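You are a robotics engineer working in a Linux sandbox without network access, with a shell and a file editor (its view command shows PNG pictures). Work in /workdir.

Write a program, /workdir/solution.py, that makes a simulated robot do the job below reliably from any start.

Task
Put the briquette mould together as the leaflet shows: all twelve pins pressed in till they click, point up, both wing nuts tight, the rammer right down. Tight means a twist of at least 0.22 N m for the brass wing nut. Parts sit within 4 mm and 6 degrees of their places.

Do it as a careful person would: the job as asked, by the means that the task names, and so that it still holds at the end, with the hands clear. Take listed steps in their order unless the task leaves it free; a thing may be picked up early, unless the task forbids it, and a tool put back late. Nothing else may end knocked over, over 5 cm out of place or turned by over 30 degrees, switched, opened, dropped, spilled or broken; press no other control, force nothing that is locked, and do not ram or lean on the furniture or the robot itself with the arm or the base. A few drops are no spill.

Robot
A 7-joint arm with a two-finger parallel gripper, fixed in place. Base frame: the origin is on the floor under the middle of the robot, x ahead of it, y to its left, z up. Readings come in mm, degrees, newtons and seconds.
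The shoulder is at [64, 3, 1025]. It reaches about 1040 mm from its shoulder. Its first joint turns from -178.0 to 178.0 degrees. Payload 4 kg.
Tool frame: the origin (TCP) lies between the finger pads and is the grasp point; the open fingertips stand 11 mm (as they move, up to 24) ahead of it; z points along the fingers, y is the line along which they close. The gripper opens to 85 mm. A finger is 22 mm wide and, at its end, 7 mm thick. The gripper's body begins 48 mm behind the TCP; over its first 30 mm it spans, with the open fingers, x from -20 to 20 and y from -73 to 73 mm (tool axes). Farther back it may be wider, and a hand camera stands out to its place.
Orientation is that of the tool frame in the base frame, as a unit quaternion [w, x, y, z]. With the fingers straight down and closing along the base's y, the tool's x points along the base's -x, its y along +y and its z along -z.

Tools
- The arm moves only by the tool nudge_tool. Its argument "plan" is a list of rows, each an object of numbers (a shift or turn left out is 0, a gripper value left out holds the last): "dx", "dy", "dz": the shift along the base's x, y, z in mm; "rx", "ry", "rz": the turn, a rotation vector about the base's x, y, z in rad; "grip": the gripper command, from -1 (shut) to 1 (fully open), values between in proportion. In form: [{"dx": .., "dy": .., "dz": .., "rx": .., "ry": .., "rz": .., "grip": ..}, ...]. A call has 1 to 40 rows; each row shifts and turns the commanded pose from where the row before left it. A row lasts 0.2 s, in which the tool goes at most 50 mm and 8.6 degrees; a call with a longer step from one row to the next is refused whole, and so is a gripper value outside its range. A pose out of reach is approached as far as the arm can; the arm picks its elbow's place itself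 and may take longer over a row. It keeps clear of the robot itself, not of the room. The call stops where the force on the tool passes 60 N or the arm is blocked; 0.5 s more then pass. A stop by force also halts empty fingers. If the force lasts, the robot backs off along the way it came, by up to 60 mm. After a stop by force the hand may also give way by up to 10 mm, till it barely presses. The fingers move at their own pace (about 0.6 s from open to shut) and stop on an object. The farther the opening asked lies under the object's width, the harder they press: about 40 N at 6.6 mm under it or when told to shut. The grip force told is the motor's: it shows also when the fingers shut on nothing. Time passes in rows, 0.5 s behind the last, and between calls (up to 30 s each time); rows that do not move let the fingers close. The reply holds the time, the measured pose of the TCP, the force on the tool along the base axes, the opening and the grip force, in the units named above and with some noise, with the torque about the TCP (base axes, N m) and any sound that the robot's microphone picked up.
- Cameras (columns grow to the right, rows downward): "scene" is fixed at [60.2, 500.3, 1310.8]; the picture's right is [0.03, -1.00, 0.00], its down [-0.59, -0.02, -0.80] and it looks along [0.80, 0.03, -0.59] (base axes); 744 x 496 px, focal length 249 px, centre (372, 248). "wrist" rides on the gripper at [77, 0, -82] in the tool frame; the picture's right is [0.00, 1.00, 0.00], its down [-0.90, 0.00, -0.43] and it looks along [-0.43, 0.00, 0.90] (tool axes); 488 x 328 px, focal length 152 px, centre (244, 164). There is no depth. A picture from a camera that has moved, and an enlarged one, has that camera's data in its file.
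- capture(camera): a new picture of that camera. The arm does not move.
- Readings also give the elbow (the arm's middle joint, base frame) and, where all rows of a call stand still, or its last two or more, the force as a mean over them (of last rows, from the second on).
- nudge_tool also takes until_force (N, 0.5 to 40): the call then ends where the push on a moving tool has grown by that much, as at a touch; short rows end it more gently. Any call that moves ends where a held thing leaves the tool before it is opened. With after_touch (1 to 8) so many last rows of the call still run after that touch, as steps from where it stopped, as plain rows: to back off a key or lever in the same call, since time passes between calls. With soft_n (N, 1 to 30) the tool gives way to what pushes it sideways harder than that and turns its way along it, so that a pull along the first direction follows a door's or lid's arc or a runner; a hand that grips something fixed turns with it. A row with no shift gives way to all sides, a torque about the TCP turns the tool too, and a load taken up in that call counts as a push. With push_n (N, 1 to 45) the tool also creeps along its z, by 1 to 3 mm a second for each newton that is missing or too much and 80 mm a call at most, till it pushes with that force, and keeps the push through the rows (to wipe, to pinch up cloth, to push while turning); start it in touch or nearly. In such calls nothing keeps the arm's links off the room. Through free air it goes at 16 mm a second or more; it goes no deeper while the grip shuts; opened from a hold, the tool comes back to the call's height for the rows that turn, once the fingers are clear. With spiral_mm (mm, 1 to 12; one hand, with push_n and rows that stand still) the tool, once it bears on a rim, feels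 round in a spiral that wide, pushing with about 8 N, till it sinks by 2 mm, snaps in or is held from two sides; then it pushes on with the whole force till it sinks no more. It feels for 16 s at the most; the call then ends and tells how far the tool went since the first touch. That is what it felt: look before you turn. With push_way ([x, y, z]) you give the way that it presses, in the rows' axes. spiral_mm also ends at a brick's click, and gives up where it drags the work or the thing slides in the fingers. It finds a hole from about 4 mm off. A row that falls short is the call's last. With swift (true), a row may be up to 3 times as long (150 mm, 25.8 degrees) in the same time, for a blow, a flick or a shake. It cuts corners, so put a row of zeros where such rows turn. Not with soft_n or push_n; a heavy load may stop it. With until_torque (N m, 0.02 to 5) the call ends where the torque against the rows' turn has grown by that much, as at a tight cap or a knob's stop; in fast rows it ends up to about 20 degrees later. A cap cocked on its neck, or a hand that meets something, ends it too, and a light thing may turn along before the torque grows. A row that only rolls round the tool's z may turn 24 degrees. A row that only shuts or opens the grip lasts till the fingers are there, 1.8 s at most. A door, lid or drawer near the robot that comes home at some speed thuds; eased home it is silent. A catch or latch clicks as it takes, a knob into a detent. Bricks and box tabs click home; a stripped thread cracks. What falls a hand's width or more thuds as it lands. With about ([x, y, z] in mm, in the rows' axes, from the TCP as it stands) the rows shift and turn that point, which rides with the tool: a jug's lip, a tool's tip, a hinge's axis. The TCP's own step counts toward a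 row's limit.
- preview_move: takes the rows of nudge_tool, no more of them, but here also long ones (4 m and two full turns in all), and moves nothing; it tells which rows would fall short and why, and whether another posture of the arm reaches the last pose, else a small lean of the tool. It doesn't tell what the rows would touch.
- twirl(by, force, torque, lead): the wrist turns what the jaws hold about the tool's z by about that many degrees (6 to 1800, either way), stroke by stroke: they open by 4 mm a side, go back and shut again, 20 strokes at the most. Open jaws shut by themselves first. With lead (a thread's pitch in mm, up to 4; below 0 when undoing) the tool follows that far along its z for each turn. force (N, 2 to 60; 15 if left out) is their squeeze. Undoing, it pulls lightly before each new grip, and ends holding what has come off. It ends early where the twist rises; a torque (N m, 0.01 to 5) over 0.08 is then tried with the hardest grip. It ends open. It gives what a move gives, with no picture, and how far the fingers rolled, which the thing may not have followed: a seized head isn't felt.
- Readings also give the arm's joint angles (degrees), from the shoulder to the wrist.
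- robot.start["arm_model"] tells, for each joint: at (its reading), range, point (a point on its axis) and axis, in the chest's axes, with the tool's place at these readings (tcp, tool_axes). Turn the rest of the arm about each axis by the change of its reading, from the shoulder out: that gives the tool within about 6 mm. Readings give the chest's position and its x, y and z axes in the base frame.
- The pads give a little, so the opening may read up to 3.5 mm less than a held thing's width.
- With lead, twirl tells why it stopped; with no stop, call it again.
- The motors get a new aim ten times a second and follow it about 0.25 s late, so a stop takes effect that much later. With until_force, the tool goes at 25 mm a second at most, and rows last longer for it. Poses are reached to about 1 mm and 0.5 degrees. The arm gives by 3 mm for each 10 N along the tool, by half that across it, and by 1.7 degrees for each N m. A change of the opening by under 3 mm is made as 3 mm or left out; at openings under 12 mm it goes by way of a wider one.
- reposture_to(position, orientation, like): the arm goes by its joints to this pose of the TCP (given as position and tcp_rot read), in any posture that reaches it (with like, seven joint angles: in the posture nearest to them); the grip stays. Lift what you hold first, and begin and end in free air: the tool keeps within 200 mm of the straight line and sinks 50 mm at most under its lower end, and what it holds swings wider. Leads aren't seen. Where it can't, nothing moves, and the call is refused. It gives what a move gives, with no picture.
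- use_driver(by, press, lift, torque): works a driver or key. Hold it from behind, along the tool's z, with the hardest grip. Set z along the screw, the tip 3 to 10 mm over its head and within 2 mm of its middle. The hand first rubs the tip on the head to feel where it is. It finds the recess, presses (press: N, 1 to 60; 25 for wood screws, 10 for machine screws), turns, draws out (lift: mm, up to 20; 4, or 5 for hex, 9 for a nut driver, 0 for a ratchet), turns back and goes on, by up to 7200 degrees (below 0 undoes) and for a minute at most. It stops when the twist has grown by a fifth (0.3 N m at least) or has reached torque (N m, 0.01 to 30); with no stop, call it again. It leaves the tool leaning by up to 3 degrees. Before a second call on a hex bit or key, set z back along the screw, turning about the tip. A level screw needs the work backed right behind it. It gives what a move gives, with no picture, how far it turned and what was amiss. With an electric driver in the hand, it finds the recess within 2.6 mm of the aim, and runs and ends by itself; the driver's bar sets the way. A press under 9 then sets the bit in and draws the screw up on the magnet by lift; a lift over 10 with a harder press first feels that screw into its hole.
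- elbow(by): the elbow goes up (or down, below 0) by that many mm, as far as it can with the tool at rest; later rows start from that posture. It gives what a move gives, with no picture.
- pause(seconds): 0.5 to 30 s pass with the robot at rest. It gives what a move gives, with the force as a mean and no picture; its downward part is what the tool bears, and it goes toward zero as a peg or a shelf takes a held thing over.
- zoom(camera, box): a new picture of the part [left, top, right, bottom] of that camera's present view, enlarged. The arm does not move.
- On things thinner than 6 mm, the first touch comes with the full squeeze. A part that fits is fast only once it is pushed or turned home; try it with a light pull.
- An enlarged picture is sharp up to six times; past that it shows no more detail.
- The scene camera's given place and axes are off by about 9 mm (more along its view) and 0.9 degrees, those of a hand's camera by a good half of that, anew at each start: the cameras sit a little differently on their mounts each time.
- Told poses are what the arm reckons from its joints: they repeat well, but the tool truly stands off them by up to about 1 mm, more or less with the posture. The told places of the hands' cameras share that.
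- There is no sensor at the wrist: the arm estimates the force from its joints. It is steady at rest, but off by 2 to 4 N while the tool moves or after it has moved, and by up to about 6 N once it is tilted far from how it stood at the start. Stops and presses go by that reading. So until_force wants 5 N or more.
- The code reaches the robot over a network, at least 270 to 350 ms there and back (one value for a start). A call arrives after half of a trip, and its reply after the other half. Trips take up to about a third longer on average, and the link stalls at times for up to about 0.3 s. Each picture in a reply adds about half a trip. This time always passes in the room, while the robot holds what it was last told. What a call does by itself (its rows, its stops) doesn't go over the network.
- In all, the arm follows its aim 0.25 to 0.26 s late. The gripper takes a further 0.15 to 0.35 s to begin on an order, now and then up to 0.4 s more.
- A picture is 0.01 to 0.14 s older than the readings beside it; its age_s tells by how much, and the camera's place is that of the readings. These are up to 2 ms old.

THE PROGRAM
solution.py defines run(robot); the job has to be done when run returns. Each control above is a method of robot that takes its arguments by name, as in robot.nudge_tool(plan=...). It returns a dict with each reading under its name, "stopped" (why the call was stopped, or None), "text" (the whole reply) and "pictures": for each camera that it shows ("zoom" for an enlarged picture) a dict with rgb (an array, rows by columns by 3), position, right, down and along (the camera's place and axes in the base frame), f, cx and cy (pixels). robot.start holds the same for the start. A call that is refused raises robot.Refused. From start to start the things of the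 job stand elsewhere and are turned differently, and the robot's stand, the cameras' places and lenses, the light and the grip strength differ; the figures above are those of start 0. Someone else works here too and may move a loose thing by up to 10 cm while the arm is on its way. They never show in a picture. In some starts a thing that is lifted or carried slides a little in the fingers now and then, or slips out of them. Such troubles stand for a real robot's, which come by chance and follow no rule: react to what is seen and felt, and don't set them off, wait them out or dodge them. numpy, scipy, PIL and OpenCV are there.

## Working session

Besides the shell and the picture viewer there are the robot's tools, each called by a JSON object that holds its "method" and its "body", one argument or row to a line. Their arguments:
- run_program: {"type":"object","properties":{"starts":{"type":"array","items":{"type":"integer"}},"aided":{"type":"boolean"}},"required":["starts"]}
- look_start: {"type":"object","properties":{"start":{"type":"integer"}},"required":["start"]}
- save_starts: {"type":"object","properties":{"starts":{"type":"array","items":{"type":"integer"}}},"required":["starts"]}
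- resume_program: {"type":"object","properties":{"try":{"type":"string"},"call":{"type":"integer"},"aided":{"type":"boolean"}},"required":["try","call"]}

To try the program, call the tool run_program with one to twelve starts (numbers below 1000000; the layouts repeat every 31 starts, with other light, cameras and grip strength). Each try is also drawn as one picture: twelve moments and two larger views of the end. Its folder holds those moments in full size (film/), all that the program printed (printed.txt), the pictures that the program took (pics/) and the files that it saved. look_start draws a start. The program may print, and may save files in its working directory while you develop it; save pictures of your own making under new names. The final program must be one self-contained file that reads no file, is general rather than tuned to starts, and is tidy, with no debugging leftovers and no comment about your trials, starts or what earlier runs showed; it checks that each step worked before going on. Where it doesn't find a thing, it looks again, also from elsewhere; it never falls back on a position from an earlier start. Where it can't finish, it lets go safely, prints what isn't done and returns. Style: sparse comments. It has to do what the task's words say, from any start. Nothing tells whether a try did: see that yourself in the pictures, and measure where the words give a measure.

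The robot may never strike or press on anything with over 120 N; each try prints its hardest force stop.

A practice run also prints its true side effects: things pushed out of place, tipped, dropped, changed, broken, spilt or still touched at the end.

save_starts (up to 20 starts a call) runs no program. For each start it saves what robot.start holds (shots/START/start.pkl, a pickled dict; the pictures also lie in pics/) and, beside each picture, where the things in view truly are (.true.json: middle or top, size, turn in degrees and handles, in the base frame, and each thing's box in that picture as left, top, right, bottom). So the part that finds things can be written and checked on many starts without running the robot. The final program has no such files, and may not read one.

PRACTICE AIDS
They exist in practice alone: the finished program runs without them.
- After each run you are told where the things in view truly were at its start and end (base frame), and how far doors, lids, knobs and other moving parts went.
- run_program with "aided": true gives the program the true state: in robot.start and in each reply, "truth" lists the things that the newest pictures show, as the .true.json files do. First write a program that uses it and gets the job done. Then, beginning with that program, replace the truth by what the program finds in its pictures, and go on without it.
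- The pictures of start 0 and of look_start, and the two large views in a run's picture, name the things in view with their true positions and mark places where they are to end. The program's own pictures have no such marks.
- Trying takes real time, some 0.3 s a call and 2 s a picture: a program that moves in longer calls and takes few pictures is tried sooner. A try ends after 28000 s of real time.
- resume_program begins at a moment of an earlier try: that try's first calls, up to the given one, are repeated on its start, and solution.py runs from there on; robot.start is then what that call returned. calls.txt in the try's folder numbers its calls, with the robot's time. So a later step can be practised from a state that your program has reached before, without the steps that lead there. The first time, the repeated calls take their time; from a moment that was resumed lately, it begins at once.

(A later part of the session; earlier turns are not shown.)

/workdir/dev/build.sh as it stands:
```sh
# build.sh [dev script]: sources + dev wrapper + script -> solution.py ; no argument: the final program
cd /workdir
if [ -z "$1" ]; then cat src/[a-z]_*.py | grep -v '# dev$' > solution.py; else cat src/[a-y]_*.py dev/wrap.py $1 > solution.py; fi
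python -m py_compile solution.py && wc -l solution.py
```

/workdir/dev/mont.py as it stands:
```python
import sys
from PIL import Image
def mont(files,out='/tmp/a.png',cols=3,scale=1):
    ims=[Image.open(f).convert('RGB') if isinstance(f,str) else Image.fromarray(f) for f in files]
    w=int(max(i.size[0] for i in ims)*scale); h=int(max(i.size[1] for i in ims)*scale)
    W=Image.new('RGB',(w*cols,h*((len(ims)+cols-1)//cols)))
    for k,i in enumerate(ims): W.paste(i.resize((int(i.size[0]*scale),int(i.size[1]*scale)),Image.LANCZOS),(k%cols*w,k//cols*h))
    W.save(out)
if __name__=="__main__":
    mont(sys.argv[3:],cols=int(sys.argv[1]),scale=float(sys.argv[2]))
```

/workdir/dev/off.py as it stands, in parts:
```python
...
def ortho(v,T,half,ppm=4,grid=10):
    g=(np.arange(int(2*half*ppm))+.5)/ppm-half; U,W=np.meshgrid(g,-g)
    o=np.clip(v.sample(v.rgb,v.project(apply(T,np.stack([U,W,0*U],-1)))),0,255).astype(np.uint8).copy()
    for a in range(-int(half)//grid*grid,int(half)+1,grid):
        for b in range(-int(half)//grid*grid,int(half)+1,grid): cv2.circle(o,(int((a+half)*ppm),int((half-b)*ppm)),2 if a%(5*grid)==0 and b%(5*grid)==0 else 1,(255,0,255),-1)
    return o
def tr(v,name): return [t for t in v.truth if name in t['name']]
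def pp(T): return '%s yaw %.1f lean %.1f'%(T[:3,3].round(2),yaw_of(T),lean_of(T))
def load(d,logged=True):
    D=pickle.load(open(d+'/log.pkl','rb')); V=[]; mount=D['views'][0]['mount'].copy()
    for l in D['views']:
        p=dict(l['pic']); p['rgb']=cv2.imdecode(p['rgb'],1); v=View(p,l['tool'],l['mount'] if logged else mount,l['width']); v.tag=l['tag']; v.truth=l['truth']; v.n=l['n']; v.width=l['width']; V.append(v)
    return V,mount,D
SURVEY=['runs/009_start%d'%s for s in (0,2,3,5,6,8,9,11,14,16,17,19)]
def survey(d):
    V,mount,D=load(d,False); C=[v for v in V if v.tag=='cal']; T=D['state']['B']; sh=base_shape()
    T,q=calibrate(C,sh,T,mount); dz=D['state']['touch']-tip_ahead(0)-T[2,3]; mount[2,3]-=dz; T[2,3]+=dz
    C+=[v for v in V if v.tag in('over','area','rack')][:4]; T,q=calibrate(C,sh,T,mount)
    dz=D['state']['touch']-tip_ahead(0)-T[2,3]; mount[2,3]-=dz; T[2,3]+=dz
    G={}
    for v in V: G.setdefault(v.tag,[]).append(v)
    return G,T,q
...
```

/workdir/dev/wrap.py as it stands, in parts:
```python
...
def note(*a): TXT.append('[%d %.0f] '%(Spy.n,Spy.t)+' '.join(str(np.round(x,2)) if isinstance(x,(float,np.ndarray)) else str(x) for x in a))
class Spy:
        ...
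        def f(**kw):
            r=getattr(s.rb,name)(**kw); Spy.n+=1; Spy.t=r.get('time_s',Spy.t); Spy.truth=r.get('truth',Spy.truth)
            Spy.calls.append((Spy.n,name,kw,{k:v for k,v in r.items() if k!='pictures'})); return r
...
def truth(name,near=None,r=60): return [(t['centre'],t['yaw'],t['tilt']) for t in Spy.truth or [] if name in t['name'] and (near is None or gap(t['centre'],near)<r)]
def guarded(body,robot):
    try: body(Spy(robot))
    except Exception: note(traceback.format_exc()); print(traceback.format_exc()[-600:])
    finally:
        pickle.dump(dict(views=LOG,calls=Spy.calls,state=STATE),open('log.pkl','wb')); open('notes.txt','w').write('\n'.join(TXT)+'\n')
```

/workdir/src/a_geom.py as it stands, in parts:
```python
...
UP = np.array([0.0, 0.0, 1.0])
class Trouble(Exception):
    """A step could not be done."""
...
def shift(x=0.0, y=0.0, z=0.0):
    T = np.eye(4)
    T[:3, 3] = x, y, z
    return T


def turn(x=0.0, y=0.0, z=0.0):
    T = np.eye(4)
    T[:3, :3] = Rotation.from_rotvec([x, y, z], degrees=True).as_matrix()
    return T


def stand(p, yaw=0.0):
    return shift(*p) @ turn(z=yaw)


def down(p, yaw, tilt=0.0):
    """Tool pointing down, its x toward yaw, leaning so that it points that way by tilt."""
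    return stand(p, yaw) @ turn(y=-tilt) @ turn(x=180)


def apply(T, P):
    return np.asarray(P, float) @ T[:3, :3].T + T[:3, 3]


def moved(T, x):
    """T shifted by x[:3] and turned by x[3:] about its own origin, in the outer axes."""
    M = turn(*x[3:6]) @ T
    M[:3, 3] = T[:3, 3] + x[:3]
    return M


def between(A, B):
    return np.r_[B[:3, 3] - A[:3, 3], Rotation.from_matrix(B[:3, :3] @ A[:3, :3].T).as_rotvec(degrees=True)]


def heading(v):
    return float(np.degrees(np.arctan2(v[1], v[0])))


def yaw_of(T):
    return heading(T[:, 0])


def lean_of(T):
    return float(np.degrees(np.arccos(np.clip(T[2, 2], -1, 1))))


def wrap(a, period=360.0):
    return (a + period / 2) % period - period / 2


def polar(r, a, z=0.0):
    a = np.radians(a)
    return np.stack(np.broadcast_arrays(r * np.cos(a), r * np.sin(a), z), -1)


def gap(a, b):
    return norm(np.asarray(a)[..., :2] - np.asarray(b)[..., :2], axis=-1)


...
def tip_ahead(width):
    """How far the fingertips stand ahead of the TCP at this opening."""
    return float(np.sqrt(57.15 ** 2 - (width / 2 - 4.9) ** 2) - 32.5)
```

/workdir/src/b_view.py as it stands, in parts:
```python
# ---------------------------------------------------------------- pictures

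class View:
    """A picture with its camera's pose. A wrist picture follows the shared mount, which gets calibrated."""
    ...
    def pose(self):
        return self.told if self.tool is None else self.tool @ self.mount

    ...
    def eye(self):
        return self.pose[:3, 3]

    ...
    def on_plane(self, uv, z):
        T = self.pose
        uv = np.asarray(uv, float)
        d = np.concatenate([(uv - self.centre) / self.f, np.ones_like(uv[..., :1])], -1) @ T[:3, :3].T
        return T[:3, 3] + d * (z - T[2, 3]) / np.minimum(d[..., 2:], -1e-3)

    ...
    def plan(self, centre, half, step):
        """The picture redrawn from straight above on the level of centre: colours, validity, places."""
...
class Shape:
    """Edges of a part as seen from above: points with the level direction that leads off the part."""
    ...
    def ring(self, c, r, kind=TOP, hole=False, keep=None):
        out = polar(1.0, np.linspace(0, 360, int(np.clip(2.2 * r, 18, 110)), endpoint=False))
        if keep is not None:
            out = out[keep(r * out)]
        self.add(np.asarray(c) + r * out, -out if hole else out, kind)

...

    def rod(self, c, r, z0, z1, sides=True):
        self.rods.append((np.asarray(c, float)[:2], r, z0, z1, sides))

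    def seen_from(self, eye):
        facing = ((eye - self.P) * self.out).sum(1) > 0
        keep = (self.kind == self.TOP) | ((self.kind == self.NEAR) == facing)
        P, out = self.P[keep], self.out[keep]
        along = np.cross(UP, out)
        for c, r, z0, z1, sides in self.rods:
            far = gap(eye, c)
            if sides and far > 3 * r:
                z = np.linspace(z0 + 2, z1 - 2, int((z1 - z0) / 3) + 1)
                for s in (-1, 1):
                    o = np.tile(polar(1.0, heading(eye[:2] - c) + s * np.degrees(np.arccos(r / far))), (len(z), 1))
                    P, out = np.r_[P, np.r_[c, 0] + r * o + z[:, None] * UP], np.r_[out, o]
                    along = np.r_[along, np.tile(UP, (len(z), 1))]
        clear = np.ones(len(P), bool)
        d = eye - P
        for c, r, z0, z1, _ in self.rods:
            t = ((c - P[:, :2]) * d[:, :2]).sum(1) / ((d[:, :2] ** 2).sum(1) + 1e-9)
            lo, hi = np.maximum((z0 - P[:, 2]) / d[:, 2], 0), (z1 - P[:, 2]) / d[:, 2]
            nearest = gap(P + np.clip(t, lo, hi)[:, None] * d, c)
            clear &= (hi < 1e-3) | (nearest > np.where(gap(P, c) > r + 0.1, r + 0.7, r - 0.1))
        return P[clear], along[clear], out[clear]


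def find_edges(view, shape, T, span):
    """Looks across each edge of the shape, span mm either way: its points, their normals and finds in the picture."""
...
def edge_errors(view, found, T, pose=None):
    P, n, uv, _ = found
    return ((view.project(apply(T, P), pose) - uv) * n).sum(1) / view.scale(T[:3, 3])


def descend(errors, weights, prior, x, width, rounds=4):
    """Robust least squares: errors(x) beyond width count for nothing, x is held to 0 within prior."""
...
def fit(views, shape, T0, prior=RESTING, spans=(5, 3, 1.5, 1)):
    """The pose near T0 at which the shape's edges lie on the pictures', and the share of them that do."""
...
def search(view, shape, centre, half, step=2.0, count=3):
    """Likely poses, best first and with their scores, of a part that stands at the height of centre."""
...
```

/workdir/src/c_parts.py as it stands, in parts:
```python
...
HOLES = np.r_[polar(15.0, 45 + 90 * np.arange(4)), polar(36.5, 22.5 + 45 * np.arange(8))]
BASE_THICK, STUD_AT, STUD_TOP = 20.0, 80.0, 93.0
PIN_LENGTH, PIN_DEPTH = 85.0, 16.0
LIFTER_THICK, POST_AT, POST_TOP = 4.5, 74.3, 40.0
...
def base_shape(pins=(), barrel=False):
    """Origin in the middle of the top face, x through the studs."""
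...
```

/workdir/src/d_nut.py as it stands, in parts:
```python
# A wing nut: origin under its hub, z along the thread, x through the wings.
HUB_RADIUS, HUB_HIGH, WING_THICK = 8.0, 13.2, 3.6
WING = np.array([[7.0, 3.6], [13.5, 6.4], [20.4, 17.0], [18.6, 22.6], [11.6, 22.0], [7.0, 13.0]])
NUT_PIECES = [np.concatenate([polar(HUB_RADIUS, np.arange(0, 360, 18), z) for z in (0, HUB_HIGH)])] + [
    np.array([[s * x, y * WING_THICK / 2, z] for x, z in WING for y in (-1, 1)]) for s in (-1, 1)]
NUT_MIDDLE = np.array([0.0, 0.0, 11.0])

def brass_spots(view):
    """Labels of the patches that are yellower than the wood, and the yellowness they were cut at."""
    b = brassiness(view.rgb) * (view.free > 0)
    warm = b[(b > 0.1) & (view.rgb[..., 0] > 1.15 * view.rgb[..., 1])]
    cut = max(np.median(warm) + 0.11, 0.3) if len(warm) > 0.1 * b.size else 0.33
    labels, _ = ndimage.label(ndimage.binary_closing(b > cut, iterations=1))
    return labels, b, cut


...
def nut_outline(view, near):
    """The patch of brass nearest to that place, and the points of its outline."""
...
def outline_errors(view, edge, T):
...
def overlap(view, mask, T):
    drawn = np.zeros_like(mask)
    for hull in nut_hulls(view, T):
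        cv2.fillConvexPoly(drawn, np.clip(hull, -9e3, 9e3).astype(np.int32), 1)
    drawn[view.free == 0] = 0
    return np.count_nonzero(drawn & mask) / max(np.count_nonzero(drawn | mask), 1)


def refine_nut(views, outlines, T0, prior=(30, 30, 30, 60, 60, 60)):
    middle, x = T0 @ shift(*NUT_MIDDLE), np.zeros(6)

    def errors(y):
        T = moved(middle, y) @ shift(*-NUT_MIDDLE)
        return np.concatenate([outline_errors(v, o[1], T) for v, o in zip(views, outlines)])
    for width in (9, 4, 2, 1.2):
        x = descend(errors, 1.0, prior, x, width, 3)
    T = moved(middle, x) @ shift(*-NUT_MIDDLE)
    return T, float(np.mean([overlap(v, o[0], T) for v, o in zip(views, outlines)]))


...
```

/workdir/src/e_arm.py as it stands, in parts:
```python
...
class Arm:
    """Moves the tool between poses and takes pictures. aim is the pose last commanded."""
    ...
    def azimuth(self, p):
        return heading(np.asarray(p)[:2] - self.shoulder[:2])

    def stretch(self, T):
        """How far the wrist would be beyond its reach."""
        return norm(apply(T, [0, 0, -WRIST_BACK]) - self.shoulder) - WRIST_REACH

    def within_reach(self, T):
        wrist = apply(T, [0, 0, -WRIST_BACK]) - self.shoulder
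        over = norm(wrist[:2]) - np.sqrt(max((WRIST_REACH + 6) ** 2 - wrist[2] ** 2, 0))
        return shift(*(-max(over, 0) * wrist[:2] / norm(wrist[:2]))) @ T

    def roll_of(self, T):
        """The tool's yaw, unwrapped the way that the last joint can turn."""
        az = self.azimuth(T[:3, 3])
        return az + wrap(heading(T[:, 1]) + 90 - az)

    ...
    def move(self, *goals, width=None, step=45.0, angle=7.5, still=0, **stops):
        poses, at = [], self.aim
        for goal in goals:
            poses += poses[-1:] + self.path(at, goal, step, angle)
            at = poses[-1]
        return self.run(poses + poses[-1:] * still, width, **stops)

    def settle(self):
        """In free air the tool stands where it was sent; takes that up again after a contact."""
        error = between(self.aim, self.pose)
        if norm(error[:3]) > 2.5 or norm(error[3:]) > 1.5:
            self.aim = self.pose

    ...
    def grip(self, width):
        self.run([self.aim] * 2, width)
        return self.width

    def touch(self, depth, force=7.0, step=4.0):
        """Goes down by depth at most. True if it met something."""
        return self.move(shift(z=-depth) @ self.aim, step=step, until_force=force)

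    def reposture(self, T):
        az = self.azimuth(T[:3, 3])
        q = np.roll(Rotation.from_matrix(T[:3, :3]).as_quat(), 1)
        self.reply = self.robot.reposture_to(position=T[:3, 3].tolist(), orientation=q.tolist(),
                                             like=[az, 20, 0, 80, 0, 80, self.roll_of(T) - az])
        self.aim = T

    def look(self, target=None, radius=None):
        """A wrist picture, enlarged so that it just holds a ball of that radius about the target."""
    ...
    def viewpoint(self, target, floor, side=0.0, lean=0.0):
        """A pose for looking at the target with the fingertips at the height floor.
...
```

View /tmp/a.png

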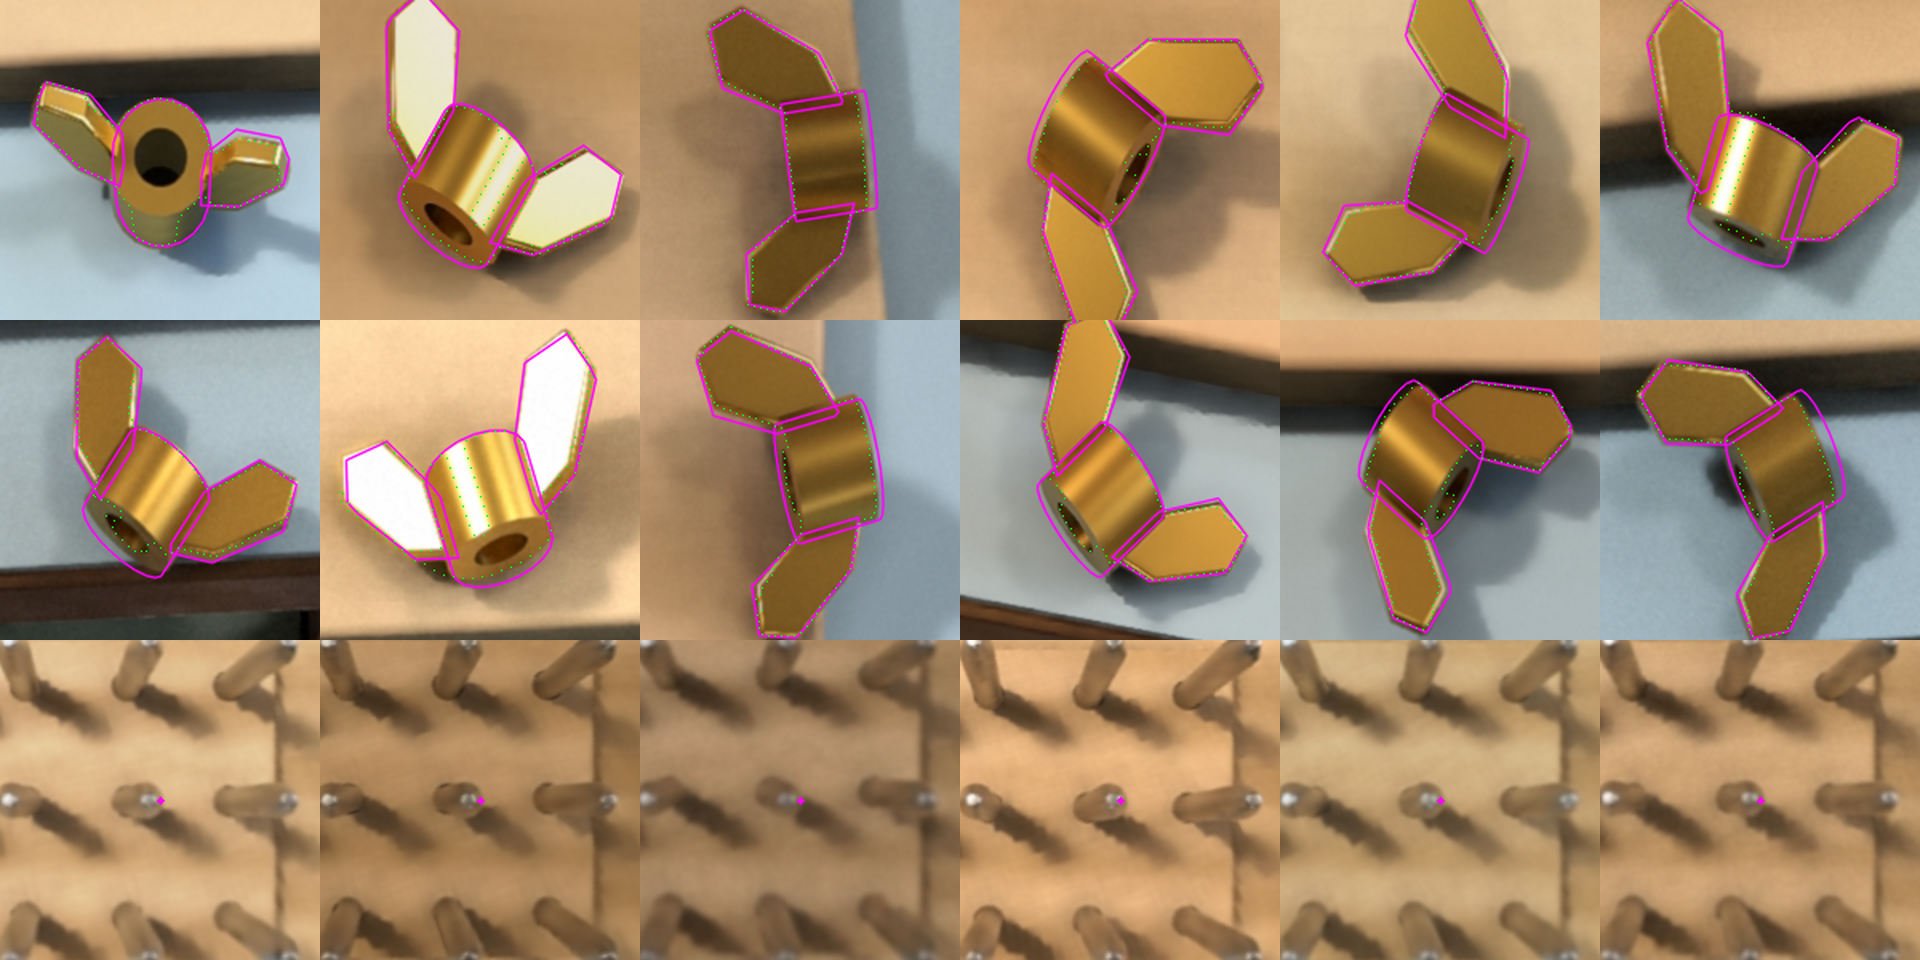

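```bash
cd /workdir && python - <<'EOF'
s=open('src/d_nut.py').read()
s=s.replace('''def brass_spots(view):''','''class NutShape(Shape):
    def seen_from(self, eye):
        ahead = (NUT_MIDDLE - eye) / norm(NUT_MIDDLE - eye)
        axes = np.linalg.svd(ahead[None])[2][1:]

        def flat(P):
            return (200 * (P - eye) @ axes.T / ((P - eye) @ ahead)[:, None]).astype(np.float32)
        hulls = [P[cv2.convexHull(flat(P), returnPoints=False)[:, 0]] for P in NUT_PIECES]
        points, along = [], []
        for hull in hulls:
            others = [flat(h) for h in hulls if h is not hull]
            for a, b in zip(hull, np.roll(hull, -1, 0)):
                n = int(norm(b - a) / 1.5 + 0.5)
                P = a + np.outer(np.arange(n) + 0.5, b - a) / max(n, 1)
                for p, uv in zip(P, flat(P).tolist()):
                    if all(cv2.pointPolygonTest(h, uv, True) < -0.6 for h in others):
                        points.append(p)
                        along.append((b - a) / norm(b - a))
        return np.array(points), np.array(along), np.cross(along, ahead)


def brass_spots(view):''')
a=s.index("def refine_nut")
s=s[:a]+'''def match_outlines(seen, T0):
    middle, x = T0 @ shift(*NUT_MIDDLE), np.zeros(6)

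    def errors(y):
        T = moved(middle, y) @ shift(*-NUT_MIDDLE)
        return np.concatenate([outline_errors(v, edge, T) for v, (_, edge) in seen])
    for width in (9, 4, 2, 1.2):
        x = descend(errors, 1.0, (30, 30, 30, 60, 60, 60), x, width, 3)
    return moved(middle, x) @ shift(*-NUT_MIDDLE)


def fit_nut(views, near):
    """The pose of the nut that the views show near that place, and the share of its edges that match."""
    seen = [(v, o) for v in views if (o := nut_outline(v, near))]
    if len(seen) < 2:
        return None, 0.0
    A, rhs = 1e-4 * np.eye(3), 1e-4 * np.asarray(near)
    for v, (mask, _) in seen:
        ray = v.on_plane(ndimage.center_of_mass(mask)[::-1], near[2]) - v.eye
        across = np.eye(3) - np.outer(ray, ray) / (ray @ ray)
        A, rhs = A + across, rhs + across @ v.eye
    middle = np.linalg.solve(A, rhs)
    guesses = [stand(middle, yaw) @ turn(x=tip) @ turn(z=roll) @ shift(*-NUT_MIDDLE) for yaw in range(0, 360, 20)
               for tip, roll in ((0, 0), (90, 0), (90, 30), (90, -30), (90, 65), (90, -65), (55, 0), (125, 0), (180, 0))]
    guesses.sort(key=lambda T: -sum(overlap(v, mask, T) for v, (mask, _) in seen))
    fits = [fit(views, NutShape(), match_outlines(seen, T), (5, 5, 5, 20, 20, 20), (2, 1.5, 1, 0.7)) for T in guesses[:7]]
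    return max(fits, key=lambda found: found[1])


'''
s=s.replace("8.0, 13.2, 3.6","7.9, 13.0, 3.3").replace("[[7.0, 3.6], [13.5, 6.4], [20.4, 17.0], [18.6, 22.6], [11.6, 22.0], [7.0, 13.0]]","[[7.0, 3.6], [13.7, 6.6], [20.5, 17.2], [18.8, 22.7], [12.3, 21.8], [7.0, 12.6]]")
open('src/d_nut.py','w').write(s)
s=open('src/b_view.py').read()
s=s.replace('''    def rod(self, c, r, z0, z1, sides=True):
        self.rods.append((np.asarray(c, float)[:2], r, z0, z1, sides))
''','''    def rod(self, c, r, z0, z1, sides=True, taper=0.0):
        self.rods.append((np.asarray(c, float)[:2], r, z0, z1, sides, taper))
''')
a=s.index("        for c, r, z0, z1, sides in self.rods:"); b=s.index("        clear = np.ones")
s=s[:a]+'''        for c, r, z0, z1, sides, taper in self.rods:
            cosine = (r - taper * (eye[2] - z0)) / max(gap(eye, c), 1e-6)
            if sides and abs(cosine) < 0.8:
                rise = np.linspace(1, z1 - z0 - 1, int((z1 - z0) / (1.2 if taper else 3)) + 1)[:, None]
                for s in (-1, 1):
                    o = np.tile(polar(1.0, heading(eye[:2] - c) + s * np.degrees(np.arccos(cosine))), (len(rise), 1))
                    P, out = np.r_[P, np.r_[c, z0] + (r - taper * rise) * o + rise * UP], np.r_[out, o]
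                    along = np.r_[along, UP - taper * o]
'''+s[b:]
s=s.replace('''        for c, r, z0, z1, _ in self.rods:
''','''        for c, r, z0, z1, _, taper in self.rods:
            r -= taper * (z1 - z0)
''')
open('src/b_view.py','w').write(s)
EOF
cat > /tmp/t1.py <<'EOF'
exec(open('/workdir/dev/off.py').read())
import time
from scipy.spatial import cKDTree
S=[survey(d) for d in SURVEY]; ims=[]; F=[]
for d,(G,B,q) in zip(SURVEY,S):
    t=tr(G['nut'][0],'nut')[0]; T,q=fit_nut(G['nut'],np.array(t['centre'])+0.); F.append((G['nut'],T))
def setp(p):
    W=np.c_[np.r_[7,p[3:7],7],p[7:13]]
    NUT_PIECES[:]=[np.concatenate([polar(p[0],np.arange(0,360,18),z) for z in (0,p[1])])]+[np.array([[s*x,y*p[2]/2,z] for x,z in W for y in (-1,1)]) for s in (-1,1)]
p=np.r_[HUB_RADIUS,HUB_HIGH,WING_THICK,WING[1:5,0],WING[:,1]]; sh=NutShape()
for it in range(3):
    H=np.eye(13); g=np.zeros(13); Q=[]
    for k,(V,T) in enumerate(F):
        setp(p); T,q=fit(V,sh,T,(5,5,5,20,20,20),(1,.7)); F[k]=(V,T); Q.append(q); Js=[];es=[];ws=[]
        for v in V:
            setp(p); f=find_edges(v,sh,T,1); e=edge_errors(v,f,T); eye=apply(inv(T),v.eye); J=[]
            for dd in np.eye(13):
                setp(p+.01*dd); P=sh.seen_from(eye)[0]; d_,i=cKDTree(P).query(f[0]); J.append((edge_errors(v,(P[i],)+f[1:],T)-e)/.01*(d_<.03))
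            for dd in np.eye(6): J.append((edge_errors(v,f,moved(T,.01*dd))-e)/.01)
            Js.append(np.array(J).T); es.append(e); ws.append(f[3]*np.clip(1-(e/1)**2,0,1)**2)
        w=np.sqrt(np.concatenate(ws)); J=np.vstack(Js)*w[:,None]; e=np.concatenate(es)*w; Qm=np.linalg.qr(J[:,-6:])[0]; J=J[:,:-6]; J=J-Qm@(Qm.T@J); H+=J.T@J; g+=J.T@e
    p=p-np.linalg.solve(H,g)
print(p,np.round(Q,2)); setp(p)
for d,(G,B,q),(V,T) in zip(SURVEY,S,F):
    t=tr(G['nut'][1],'nut')[0]; t0=time.time(); T2,q2=fit_nut(V[:2],np.array(t['centre'])+0.); T2=min((T2,T2@turn(z=180)),key=lambda X:norm(between(T,X)))
    print(d[9:],apply(T,NUT_MIDDLE)-t['centre'],'lean %.0f roll %.0f low %.1f'%(lean_of(T),np.degrees(np.arcsin(T[2,0])),apply(T,np.concatenate(NUT_PIECES))[:,2].min()-B[2,3]),'2v',between(T,T2).round(1),'%.2f %.1fs'%(q2,time.time()-t0))
G,B,q=S[4]
o=sum(ortho(v,B@shift(0,0,-20),520,1.5,50).astype(float) for v in G['area']+G['over'])/np.maximum(sum((ortho(v,B@shift(0,0,-20),520,1.5,50).sum(2,keepdims=True)>0)*1. for v in G['area']+G['over']),1)
mont([o[330:1050].astype(np.uint8)],cols=1)
EOF
python /tmp/t1.py
```

```text
[ 8.28 12.19  3.74 13.75 20.55 18.75 12.3   2.71  5.61 16.23 21.78 20.9  11.5 ] [0.77 0.81 0.8  0.87 0.93 0.81 0.92 0.84 0.75 0.8  0.87 0.75]
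start0 [-0.21 -0.04 -1.66] lean 1 roll -0 low -33.1 2v [-0.1  0.   0.3  0.2  0.   0. ] 0.85 0.3s
start2 [-0.15  0.21 -0.58] lean 90 roll 18 low -20.3 2v [ 0.  -0.1 -0.1  0.3 -0.1  0.1] 0.86 0.3s
start3 [ 0.57  0.23 -0.8 ] lean 92 roll -16 low -20.8 2v [-0.1  0.3 -0.6  1.   0.2  0.1] 0.81 0.3s
start5 [-0.53  0.39 -1.06] lean 92 roll 17 low -20.7 2v [ 0.3 -0.  -0.1 -0.9 -0.4 -0.5] 0.96 0.3s
start6 [ 0.61  0.09 -0.62] lean 88 roll -16 low -21.1 2v [ 0.1  0.1  0.6  0.2 -0.8  0.2] 0.94 0.3s
start8 [-0.46  0.55 -0.56] lean 80 roll 26 low -32.0 2v [0.2 0.  0.2 0.1 0.  0. ] 0.87 0.3s
start9 [-1.12 -1.1  -0.7 ] lean 90 roll 0 low -32.3 2v [ 0.1  0.1 -0.1 -0.2  0.5 -0.1] 0.93 0.3s
start11 [ 0.   -0.02 -0.63] lean 93 roll -18 low -20.4 2v [ 0.4  0.1 -0.3  1.4 -0.   0.9] 0.92 0.3s
start14 [-0.11 -0.77 -0.95] lean 93 roll -18 low -20.8 2v [-0.2  0.1  0.4 -0.5  1.9  0.3] 0.83 0.3s
start16 [-0.87 -0.14 -0.6 ] lean 89 roll 18 low -32.3 2v [ 0.1 -0.1 -0.4 -1.6 -0.1  0.6] 0.94 0.3s
start17 [ 0.21 -0.46  0.21] lean 90 roll 1 low -31.7 2v [-0.1 -0.3  0.4 -0.1  1.2  0.2] 0.95 0.3s
start19 [-0.43 -0.93 -0.68] lean 89 roll -16 low -32.6 2v [-0.   0.2  0.8 -0.8 -2.8 -0.1] 0.80 0.3s
```

View /tmp/a.png

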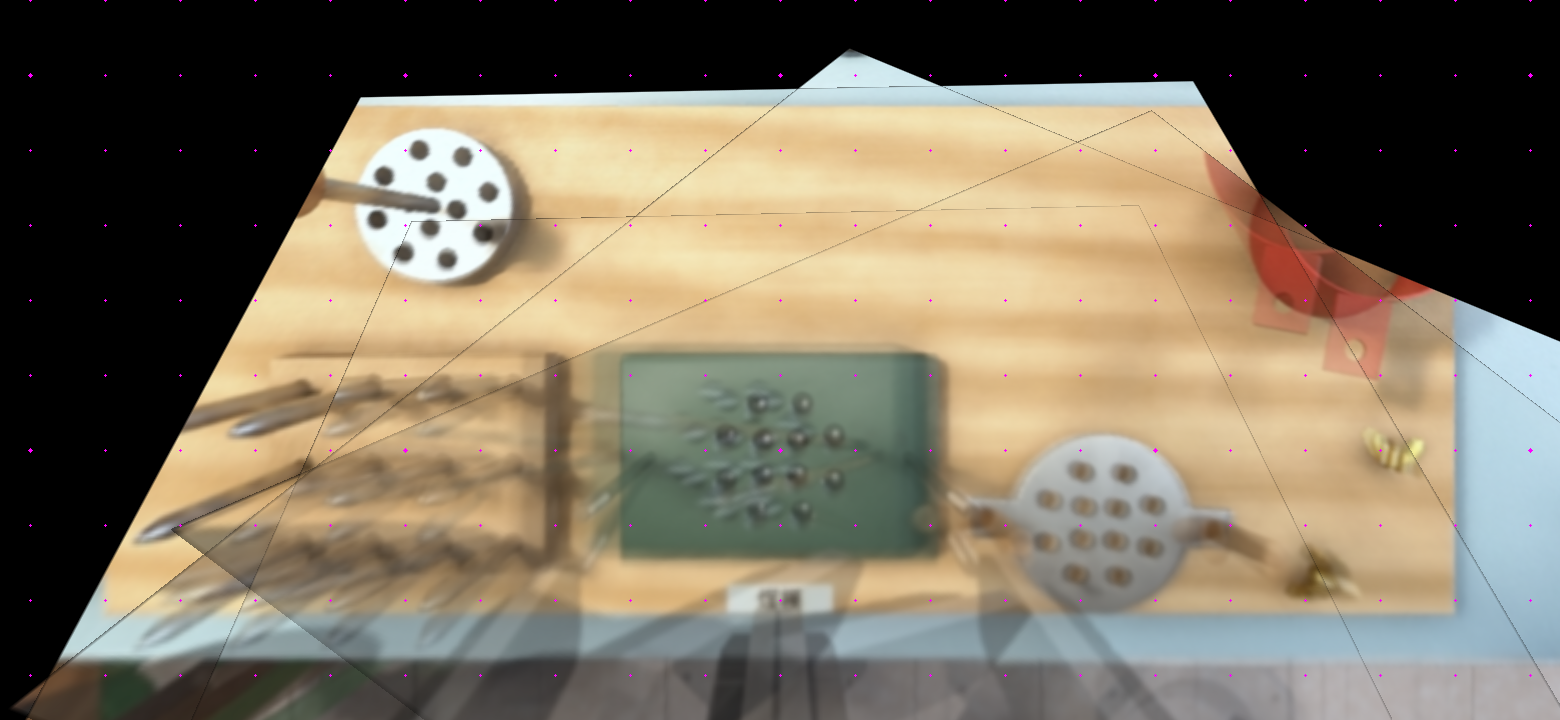

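```bash
cd /workdir && python - <<'EOF'
s=open('src/d_nut.py').read()
s=s.replace("7.9, 13.0, 3.3","8.3, 12.2, 3.7").replace("[[7.0, 3.6], [13.7, 6.6], [20.5, 17.2], [18.8, 22.7], [12.3, 21.8], [7.0, 12.6]]","[[7.0, 2.7], [13.8, 5.6], [20.6, 16.2], [18.8, 21.8], [12.3, 20.9], [7.0, 11.5]]")
open('src/d_nut.py','w').write(s)
EOF
cat >> src/c_parts.py <<'EOF'
def pin_shape():
    """Origin at the point."""
    s = Shape()
    s.ring([0, 0, 0], 2.25)
    s.rod((0, 0), 6.0, -10, 0, taper=0.375)
    s.rod((0, 0), 6.0, -60, -10)
    return s


def tip_map(view, centre, half):
    """How much each place on that level looks like a pin's small bare top, and the places."""
    rgb, valid, P = view.plan(centre, half, 1.0)
    pale = rgb[..., 2] - 0.5 * rgb[..., 0]
    spot = (cv2.GaussianBlur(pale, (0, 0), 1.3) - cv2.GaussianBlur(pale, (0, 0), 3.5)) / (cv2.GaussianBlur(rgb[..., 0], (0, 0), 8) + 30)
    return np.clip(spot / 0.04, -1, 1) * ndimage.binary_erosion(valid, iterations=6), P


def find_rack(view, centre, half):
    """The pose of the grid of pin points, and its score."""
    spot, P = tip_map(view, centre, half)
    spot = cv2.GaussianBlur(spot.astype(np.float32), (0, 0), 1.0)
    best = (None, 0.0)
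    for yaw in np.arange(0, 180, 1.5):
        total = sum(np.roll(spot, (-v, -u), (0, 1)) for u, v, _ in np.rint(apply(turn(z=yaw), RACK)).astype(int)) / len(RACK)
        k = np.unravel_index(total.argmax(), total.shape)
        if total[k] > best[1]:
            best = stand(P[k], yaw), float(total[k])
    return best


EOF
sed -i 's/^BASE_THICK, STUD_AT/RACK = box(44.0 * np.arange(-1.5, 2), (-50, 0, 50), (0,))\nBASE_THICK, STUD_AT/' src/c_parts.py
cat > src/f_job.py <<'EOF'
# ---------------------------------------------------------------- the job

class Job:
    def __init__(self, robot):
        self.robot, self.arm = robot, Arm(robot)
        self.base = None
        self.seated, self.barrel_on = [], False

    def level(self, above_base=0.0):
        return self.base[2, 3] + above_base

    def on_base(self, x, y, z=0.0):
        return apply(self.base, [x, y, z])

    def travel(self, goal, hanging=24.0, width=None, **how):
        """Up, over everything on the table, and down to the goal. hanging: what reaches below the TCP."""
        arm = self.arm
        z = self.level(STUD_TOP + 18 + hanging)
        ends = [shift(z=max(z - T[2, 3], 0)) @ T for T in (arm.aim, goal)]
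        way = [T for T, end in zip(ends, (arm.aim, goal)) if T[2, 3] > end[2, 3] + 1]
        stopped = arm.move(*way, goal, width=width, still=2, **how)
        arm.settle()
        return stopped

    def view(self, target, radius, side=0.0, lean=0.0, above=STUD_TOP + 25, width=None):
        self.travel(self.arm.viewpoint(target, self.level(above), side, lean), width=width)
        return self.arm.look(target, radius)

    # ---- the base

    def base_in(self, view, centre, half, step, heights):
        found = [f for dz in heights for f in search(view, base_shape(), centre + dz * UP, half, step, 2)]
        return max(found, key=lambda f: f[1], default=(None, 0.0))

    def find_base(self):
        arm = self.arm
        ahead = np.array([550.0, 0.0, arm.shoulder[2] - 260])
        guess, score = self.base_in(View(self.robot.start["pictures"]["scene"]), ahead, 800, 4.0, (-30, 0, 30))
        note('scene', guess[:3, 3], score)  # dev
        places = [guess[:3, 3]] if score > 0.25 else []
        places += [np.r_[arm.shoulder[:2], ahead[2]] + polar(600, a) for a in (0, 30, 60, -30, -60, 90, -90)]
        for k, place in enumerate(places):
            T = arm.viewpoint(place, ahead[2] + 175, 0, -10)
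            if k == 0:
                arm.reposture(T)
            arm.move(T, width=0, still=2)
            view = arm.look()
            guess, score = self.base_in(view, np.r_[place[:2], ahead[2]], 300, 2.5, range(-45, 46, 15))
            if score > 0.3:
                T, share = fit([view], base_shape(), guess, (30, 30, 30, 1, 1, 30), (10, 6, 4, 3))
                note('wrist', pp(T), score, share)  # dev
                if share > 0.5:
                    self.base = stand(T[:3, 3], arm.azimuth(T[:3, 3]) - 90 + wrap(yaw_of(T) - arm.azimuth(T[:3, 3]) + 90, 180))
                    return
        raise Trouble("the base was not found")

    def calibrate(self):
        """Finds the wrist camera's true mount from views of the base, and its height by a touch."""
        arm, views = self.arm, []
        for height, aside in ((185, [(55, -50, 125), (55, 50, 40), (55, -50, -40), (55, 50, -125)]),
                              (100, [(0, 0, -120), (0, 0, 120), (0, 0, 0)])):
            centre = self.on_base(0, 0)
            for x, y, side in aside:
                T = down(centre + height * UP, arm.azimuth(centre) + side) @ shift(-x, -y)
                arm.move(arm.within_reach(T), angle=8.3, still=2)
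                views.append(arm.look(centre, 105))
            arm.mount[:] = arm.told_mount
            self.base, share = calibrate(views, base_shape(), self.base, arm.mount)
            note('cal', pp(self.base), share, between(arm.told_mount, arm.mount))  # dev
            if share < 0.45:
                raise Trouble("the views of the base do not agree")
        arm.move(down(self.on_base(0, 0, 60), arm.roll_of(arm.aim)))
        if not arm.touch(65):
            raise Trouble("the base was not felt")
        error = arm.pose[2, 3] - tip_ahead(0) - self.level()
        arm.mount[2, 3] -= error
        self.base = stand(self.base[:3, 3] + error * UP, yaw_of(self.base))
        note('touch', error, pp(self.base))  # dev
        arm.rise(120, width=30, step=45)

    def see_base(self, view=None):
        """Follows the base, which is loose, in a picture from where the hand is. False if it is not seen there."""
        view = view or self.arm.look(self.on_base(0, 0), 105)
        T, share = fit([view], base_shape(self.seated, self.barrel_on), self.base, (30, 30, 0.05, 0.02, 0.02, 30))
        note('base', between(self.base, T)[[0, 1, 5]], share)  # dev
        if share > 0.5:
            self.base = stand(np.r_[T[:2, 3], self.level()], yaw_of(T))
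        return share > 0.5

    # ---- the pins

    def find_pins(self):
        tips = self.level(PIN_LENGTH - BASE_THICK)
        for x, y in ((-230, 0), (230, 0), (-200, 130), (200, 130), (0, 160)):
            place = np.r_[self.on_base(x, y)[:2], tips]
            rack, score = find_rack(self.view(place, 125, 0, -12, STUD_TOP + 55), place, 170)
            note('rack', pp(rack), score, np.mean([t[0] for t in truth('pin')], 0))  # dev
            if score > 0.3:
                return list(apply(rack, RACK))
        raise Trouble("the pins were not found")

    def pin_grasp(self, tip, yaw, tilt, offset):
        """The tool's pose that holds the standing pin, offset along the pads from their middle."""
        return down(tip - PIN_GRIP * UP, yaw, tilt) @ shift(-offset, 0, -tip_ahead(12))

    def hole_yaw(self, k):
        """The fingers close along the ring of holes; the pin sits in them toward its middle."""
        inward = heading(self.on_base(0, 0) - apply(self.base, HOLES[k]))
        facing = abs(wrap(inward - self.arm.azimuth(self.on_base(0, 0)))) < 90
        return (inward, 4.0) if facing else (inward + 180, -4.0)

    def take_pin(self, tip, yaw, offset):
        """Returns the pin's pose in the tool (origin at its foot), or None if none was got there."""
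        arm, az = self.arm, self.arm.azimuth(tip)
        for tilt, yaw in [(0, yaw), (6, az), (10, az), (14, az), (20, az)]:
            if arm.stretch(shift(z=PIN_LENGTH + 15) @ self.pin_grasp(tip, yaw, tilt, offset)) < 0:
                break
        self.travel(shift(z=PIN_GRIP + 32) @ self.pin_grasp(tip, yaw, tilt, offset), width=28)
        T, share = fit([arm.look(tip - 15 * UP, 25)], pin_shape(), stand(tip), (9, 9, 0.05, 0.5, 0.5, 0.01), (3, 2, 1, 0.7))
        note('pin', T[:3, 3] - tip, lean_of(T), share, 'tilt', tilt, truth('pin', tip, 9))  # dev
        if share < 0.3:
            return None
        tip = T[:3, 3]
        arm.move(self.pin_grasp(tip, yaw, tilt, offset), step=25, still=1)
        width = arm.grip(0)
        note('grip', width, between(arm.aim, arm.pose), arm.reply['force'])  # dev
        if not 8 < width < 14:
            arm.grip(28)
            arm.rise(PIN_GRIP + 30)
            return None
        held = inv(arm.pose) @ stand(tip - PIN_LENGTH * UP, arm.roll_of(arm.aim))
        held[1, 3] = 0.0
        arm.move(shift(z=PIN_LENGTH + 15) @ arm.aim, step=30)
        return held

    def set_pin(self, k, held):
        arm, yaw = self.arm, self.hole_yaw(k)[0]
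        held = inv(turn(y=-round(180 - lean_of(held))) @ turn(x=180)) @ shift(*(-inv(held)[:3, 3]))

        def over(height, aside=(0, 0)):
            return stand(apply(self.base, HOLES[k]) + np.r_[aside, height], yaw) @ inv(held)
        hanging = over(0)[2, 3] - self.level()
        if self.travel(over(28), hanging):
            note('STOP', arm.reply['stopped'], arm.width)  # dev
            return False
        note('over', k, arm.width, between(arm.aim, arm.pose))  # dev
        self.see_base()
        note('   truth', truth('pin', arm.aim[:3, 3], 9), arm.pose[2, 3] - hanging + 42.5)  # dev
        for aside in [(0, 0)] + list(polar(2.0, np.arange(0, 360, 60))[:, :2]):
            error = between(arm.aim, arm.pose)[:2]
            arm.move(over(20, aside - error), step=10)
            stopped = arm.move(over(-PIN_DEPTH - 22, aside - error), step=5, until_force=22)
            note('press', k, stopped, arm.heard, arm.pose[:3, 3] - over(-PIN_DEPTH)[:3, 3], arm.aim[2, 3] - arm.pose[2, 3], arm.reply['force'], arm.reply['stopped'])  # dev
            if arm.heard:
                arm.grip(16.5)
                arm.rise(PIN_GRIP + 30)
                return True
            arm.move(over(25), step=20, still=2)
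        return False

    def press_pins(self):
        arm = self.arm
        stock = sorted(self.find_pins(), key=lambda p: gap(p, arm.shoulder))
        middle = self.on_base(0, 0)
        order = [0, 1, 2, 3] + sorted(range(4, 12), key=lambda k: -gap(apply(self.base, HOLES[k]), arm.shoulder))
        for k in order:
            held = self.take_pin(stock.pop(0), *self.hole_yaw(k))
            if held is None or not self.set_pin(k, held):
                raise Trouble("pin")
            self.seated.append(k)


EOF
sed -i 's/^PIN_LENGTH, PIN_DEPTH = 85.0, 16.0/PIN_LENGTH, PIN_DEPTH, PIN_GRIP = 85.0, 16.0, 28.0/' src/c_parts.py
cat > dev/p1.py <<'EOF'
def body(robot):
    j=Job(robot); j.find_base(); j.calibrate(); j.press_pins()
    for side in (-50,50): j.view(j.on_base(0,0,69),60,side,-20)
def run(robot): guarded(body,robot)
EOF
cat > /tmp/t1.py <<'EOF'
exec(open('/workdir/dev/off.py').read())
import time
class A: pass
j=Job.__new__(Job)
for s in range(20):
    st=pickle.load(open(f'shots/{s}/start.pkl','rb')); t=time.time(); v=View(st['pictures']['scene'])
    F=sorted([f for dz in (-30,0,30) for f in search(v,base_shape(),np.array([550,0,765.+dz]),800,4.,3)],key=lambda f:-f[1])
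    print(s,F[0][0][:3,3],round(F[0][1],2),'next',max([round(f[1],2) for f in F if gap(f[0][:3,3],F[0][0][:3,3])>90]),end=' | ')
print(time.time()-t)
for d in SURVEY:
    G,B,q=survey(d); c=np.mean([t['centre'] for t in tr(G['rack'][0],'pin')],0); t=time.time()
    T,q=find_rack(G['rack'][0],np.r_[c[:2]+20,B[2,3]+65],170); print((T[:2,3]-c[:2]),round(yaw_of(T)),round(q,2),round(find_rack(G['lifter'][0],apply(B,[215,0,65]),170)[1],2),end=' | ')
print(time.time()-t)
EOF
python /tmp/t1.py; sh dev/build.sh dev/p1.py
```

```text
0 [534. 396. 795.] 0.77 next 0.49 | 1 [486. 332. 795.] 0.81 next 0.67 | 2 [486. 400. 795.] 0.8 next 0.51 | 3 [490. 332. 795.] 0.76 next 0.58 | 4 [394. 428. 765.] 0.83 next 0.61 | 5 [518. 440. 795.] 0.77 next 0.54 | 6 [414. 392. 765.] 0.84 next 0.59 | 7 [542. 368. 765.] 0.75 next 0.48 | 8 [590. 352. 765.] 0.77 next 0.5 | 9 [490. 392. 795.] 0.79 next 0.47 | 10 [542. 352. 795.] 0.79 next 0.47 | 11 [454. 372. 795.] 0.82 next 0.52 | 12 [514. 432. 795.] 0.77 next 0.55 | 13 [430. 396. 765.] 0.8 next 0.51 | 14 [430. 404. 765.] 0.8 next 0.47 | 15 [474. 424. 765.] 0.8 next 0.63 | 16 [434. 456. 765.] 0.78 next 0.54 | 17 [446. 352. 795.] 0.8 next 0.53 | 18 [526. 424. 795.] 0.74 next 0.49 | 19 [590. 356. 765.] 0.75 next 0.48 | 1.6222479343414307
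[0. 0.] 135 0.93 0.5 | [0. 0.] 135 0.89 0.47 | [-1.  1.] 135 0.96 0.52 | [ 1. -1.] 135 0.82 0.45 | [0. 0.] 135 0.9 0.57 | [0. 0.] 135 0.89 0.5 | [1. 0.] 135 0.95 0.44 | [0. 0.] 135 0.88 0.57 | [0. 0.] 135 0.88 0.58 | [ 1. -1.] 135 0.87 0.45 | [0. 0.] 135 0.89 0.47 | [0. 0.] 135 0.96 0.48 | 0.119781494140625
902 solution.py
```

```bash
cd /workdir && python - <<'EOF'
s=open('src/f_job.py').read()
s=s.replace('''        held = inv(arm.pose) @ stand(tip - PIN_LENGTH * UP, arm.roll_of(arm.aim))
        held[1, 3] = 0.0
''','''        H = inv(arm.pose) @ stand(tip - PIN_LENGTH * UP)
        held = shift(H[0, 3], 0, H[2, 3]) @ turn(y=heading(-H[[2, 0], 2])) @ turn(x=180)
''')
s=s.replace('''        held = inv(turn(y=-round(180 - lean_of(held))) @ turn(x=180)) @ shift(*(-inv(held)[:3, 3]))
''','')
s=s.replace("            if score > 0.3:\n                return list","            if score > 0.68:\n                return list")
s=s.replace('''        found = [f for dz in heights for f in search(view, base_shape(), centre + dz * UP, half, step, 2)]
        return max(found, key=lambda f: f[1], default=(None, 0.0))
''','''        """Likely poses of the base, best first."""
        found = sorted((f for dz in heights for f in search(view, base_shape(), centre + dz * UP, half, step)), key=lambda f: -f[1])
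        return [T for k, (T, score) in enumerate(found)
                if score > 0.45 and all(gap(T[:3, 3], other[:3, 3]) > 90 for other, _ in found[:k])]
''')
a=s.index("        guess, score = self.base_in(View("); b=s.index("        places += [np.r_")
s=s[:a]+'''        places = [T[:3, 3] for T in self.base_in(View(self.robot.start["pictures"]["scene"]), ahead, 800, 4.0, (-30, 0, 30))[:3]]
'''+s[b:]
s=s.replace('''            guess, score = self.base_in(view, np.r_[place[:2], ahead[2]], 300, 2.5, range(-45, 46, 15))
            if score > 0.3:
''','''            for guess in self.base_in(view, np.r_[place[:2], ahead[2]], 300, 2.5, range(-45, 46, 15))[:2]:
''').replace("note('wrist', pp(T), score, share)","note('wrist', pp(T), share)").replace("                if share > 0.5:\n                    self.base = stand(T","                if share > 0.7:\n                    self.base = stand(T")
open('src/f_job.py','w').write(s)
EOF
sh dev/build.sh dev/p1.py
```

```text
900 solution.py
```

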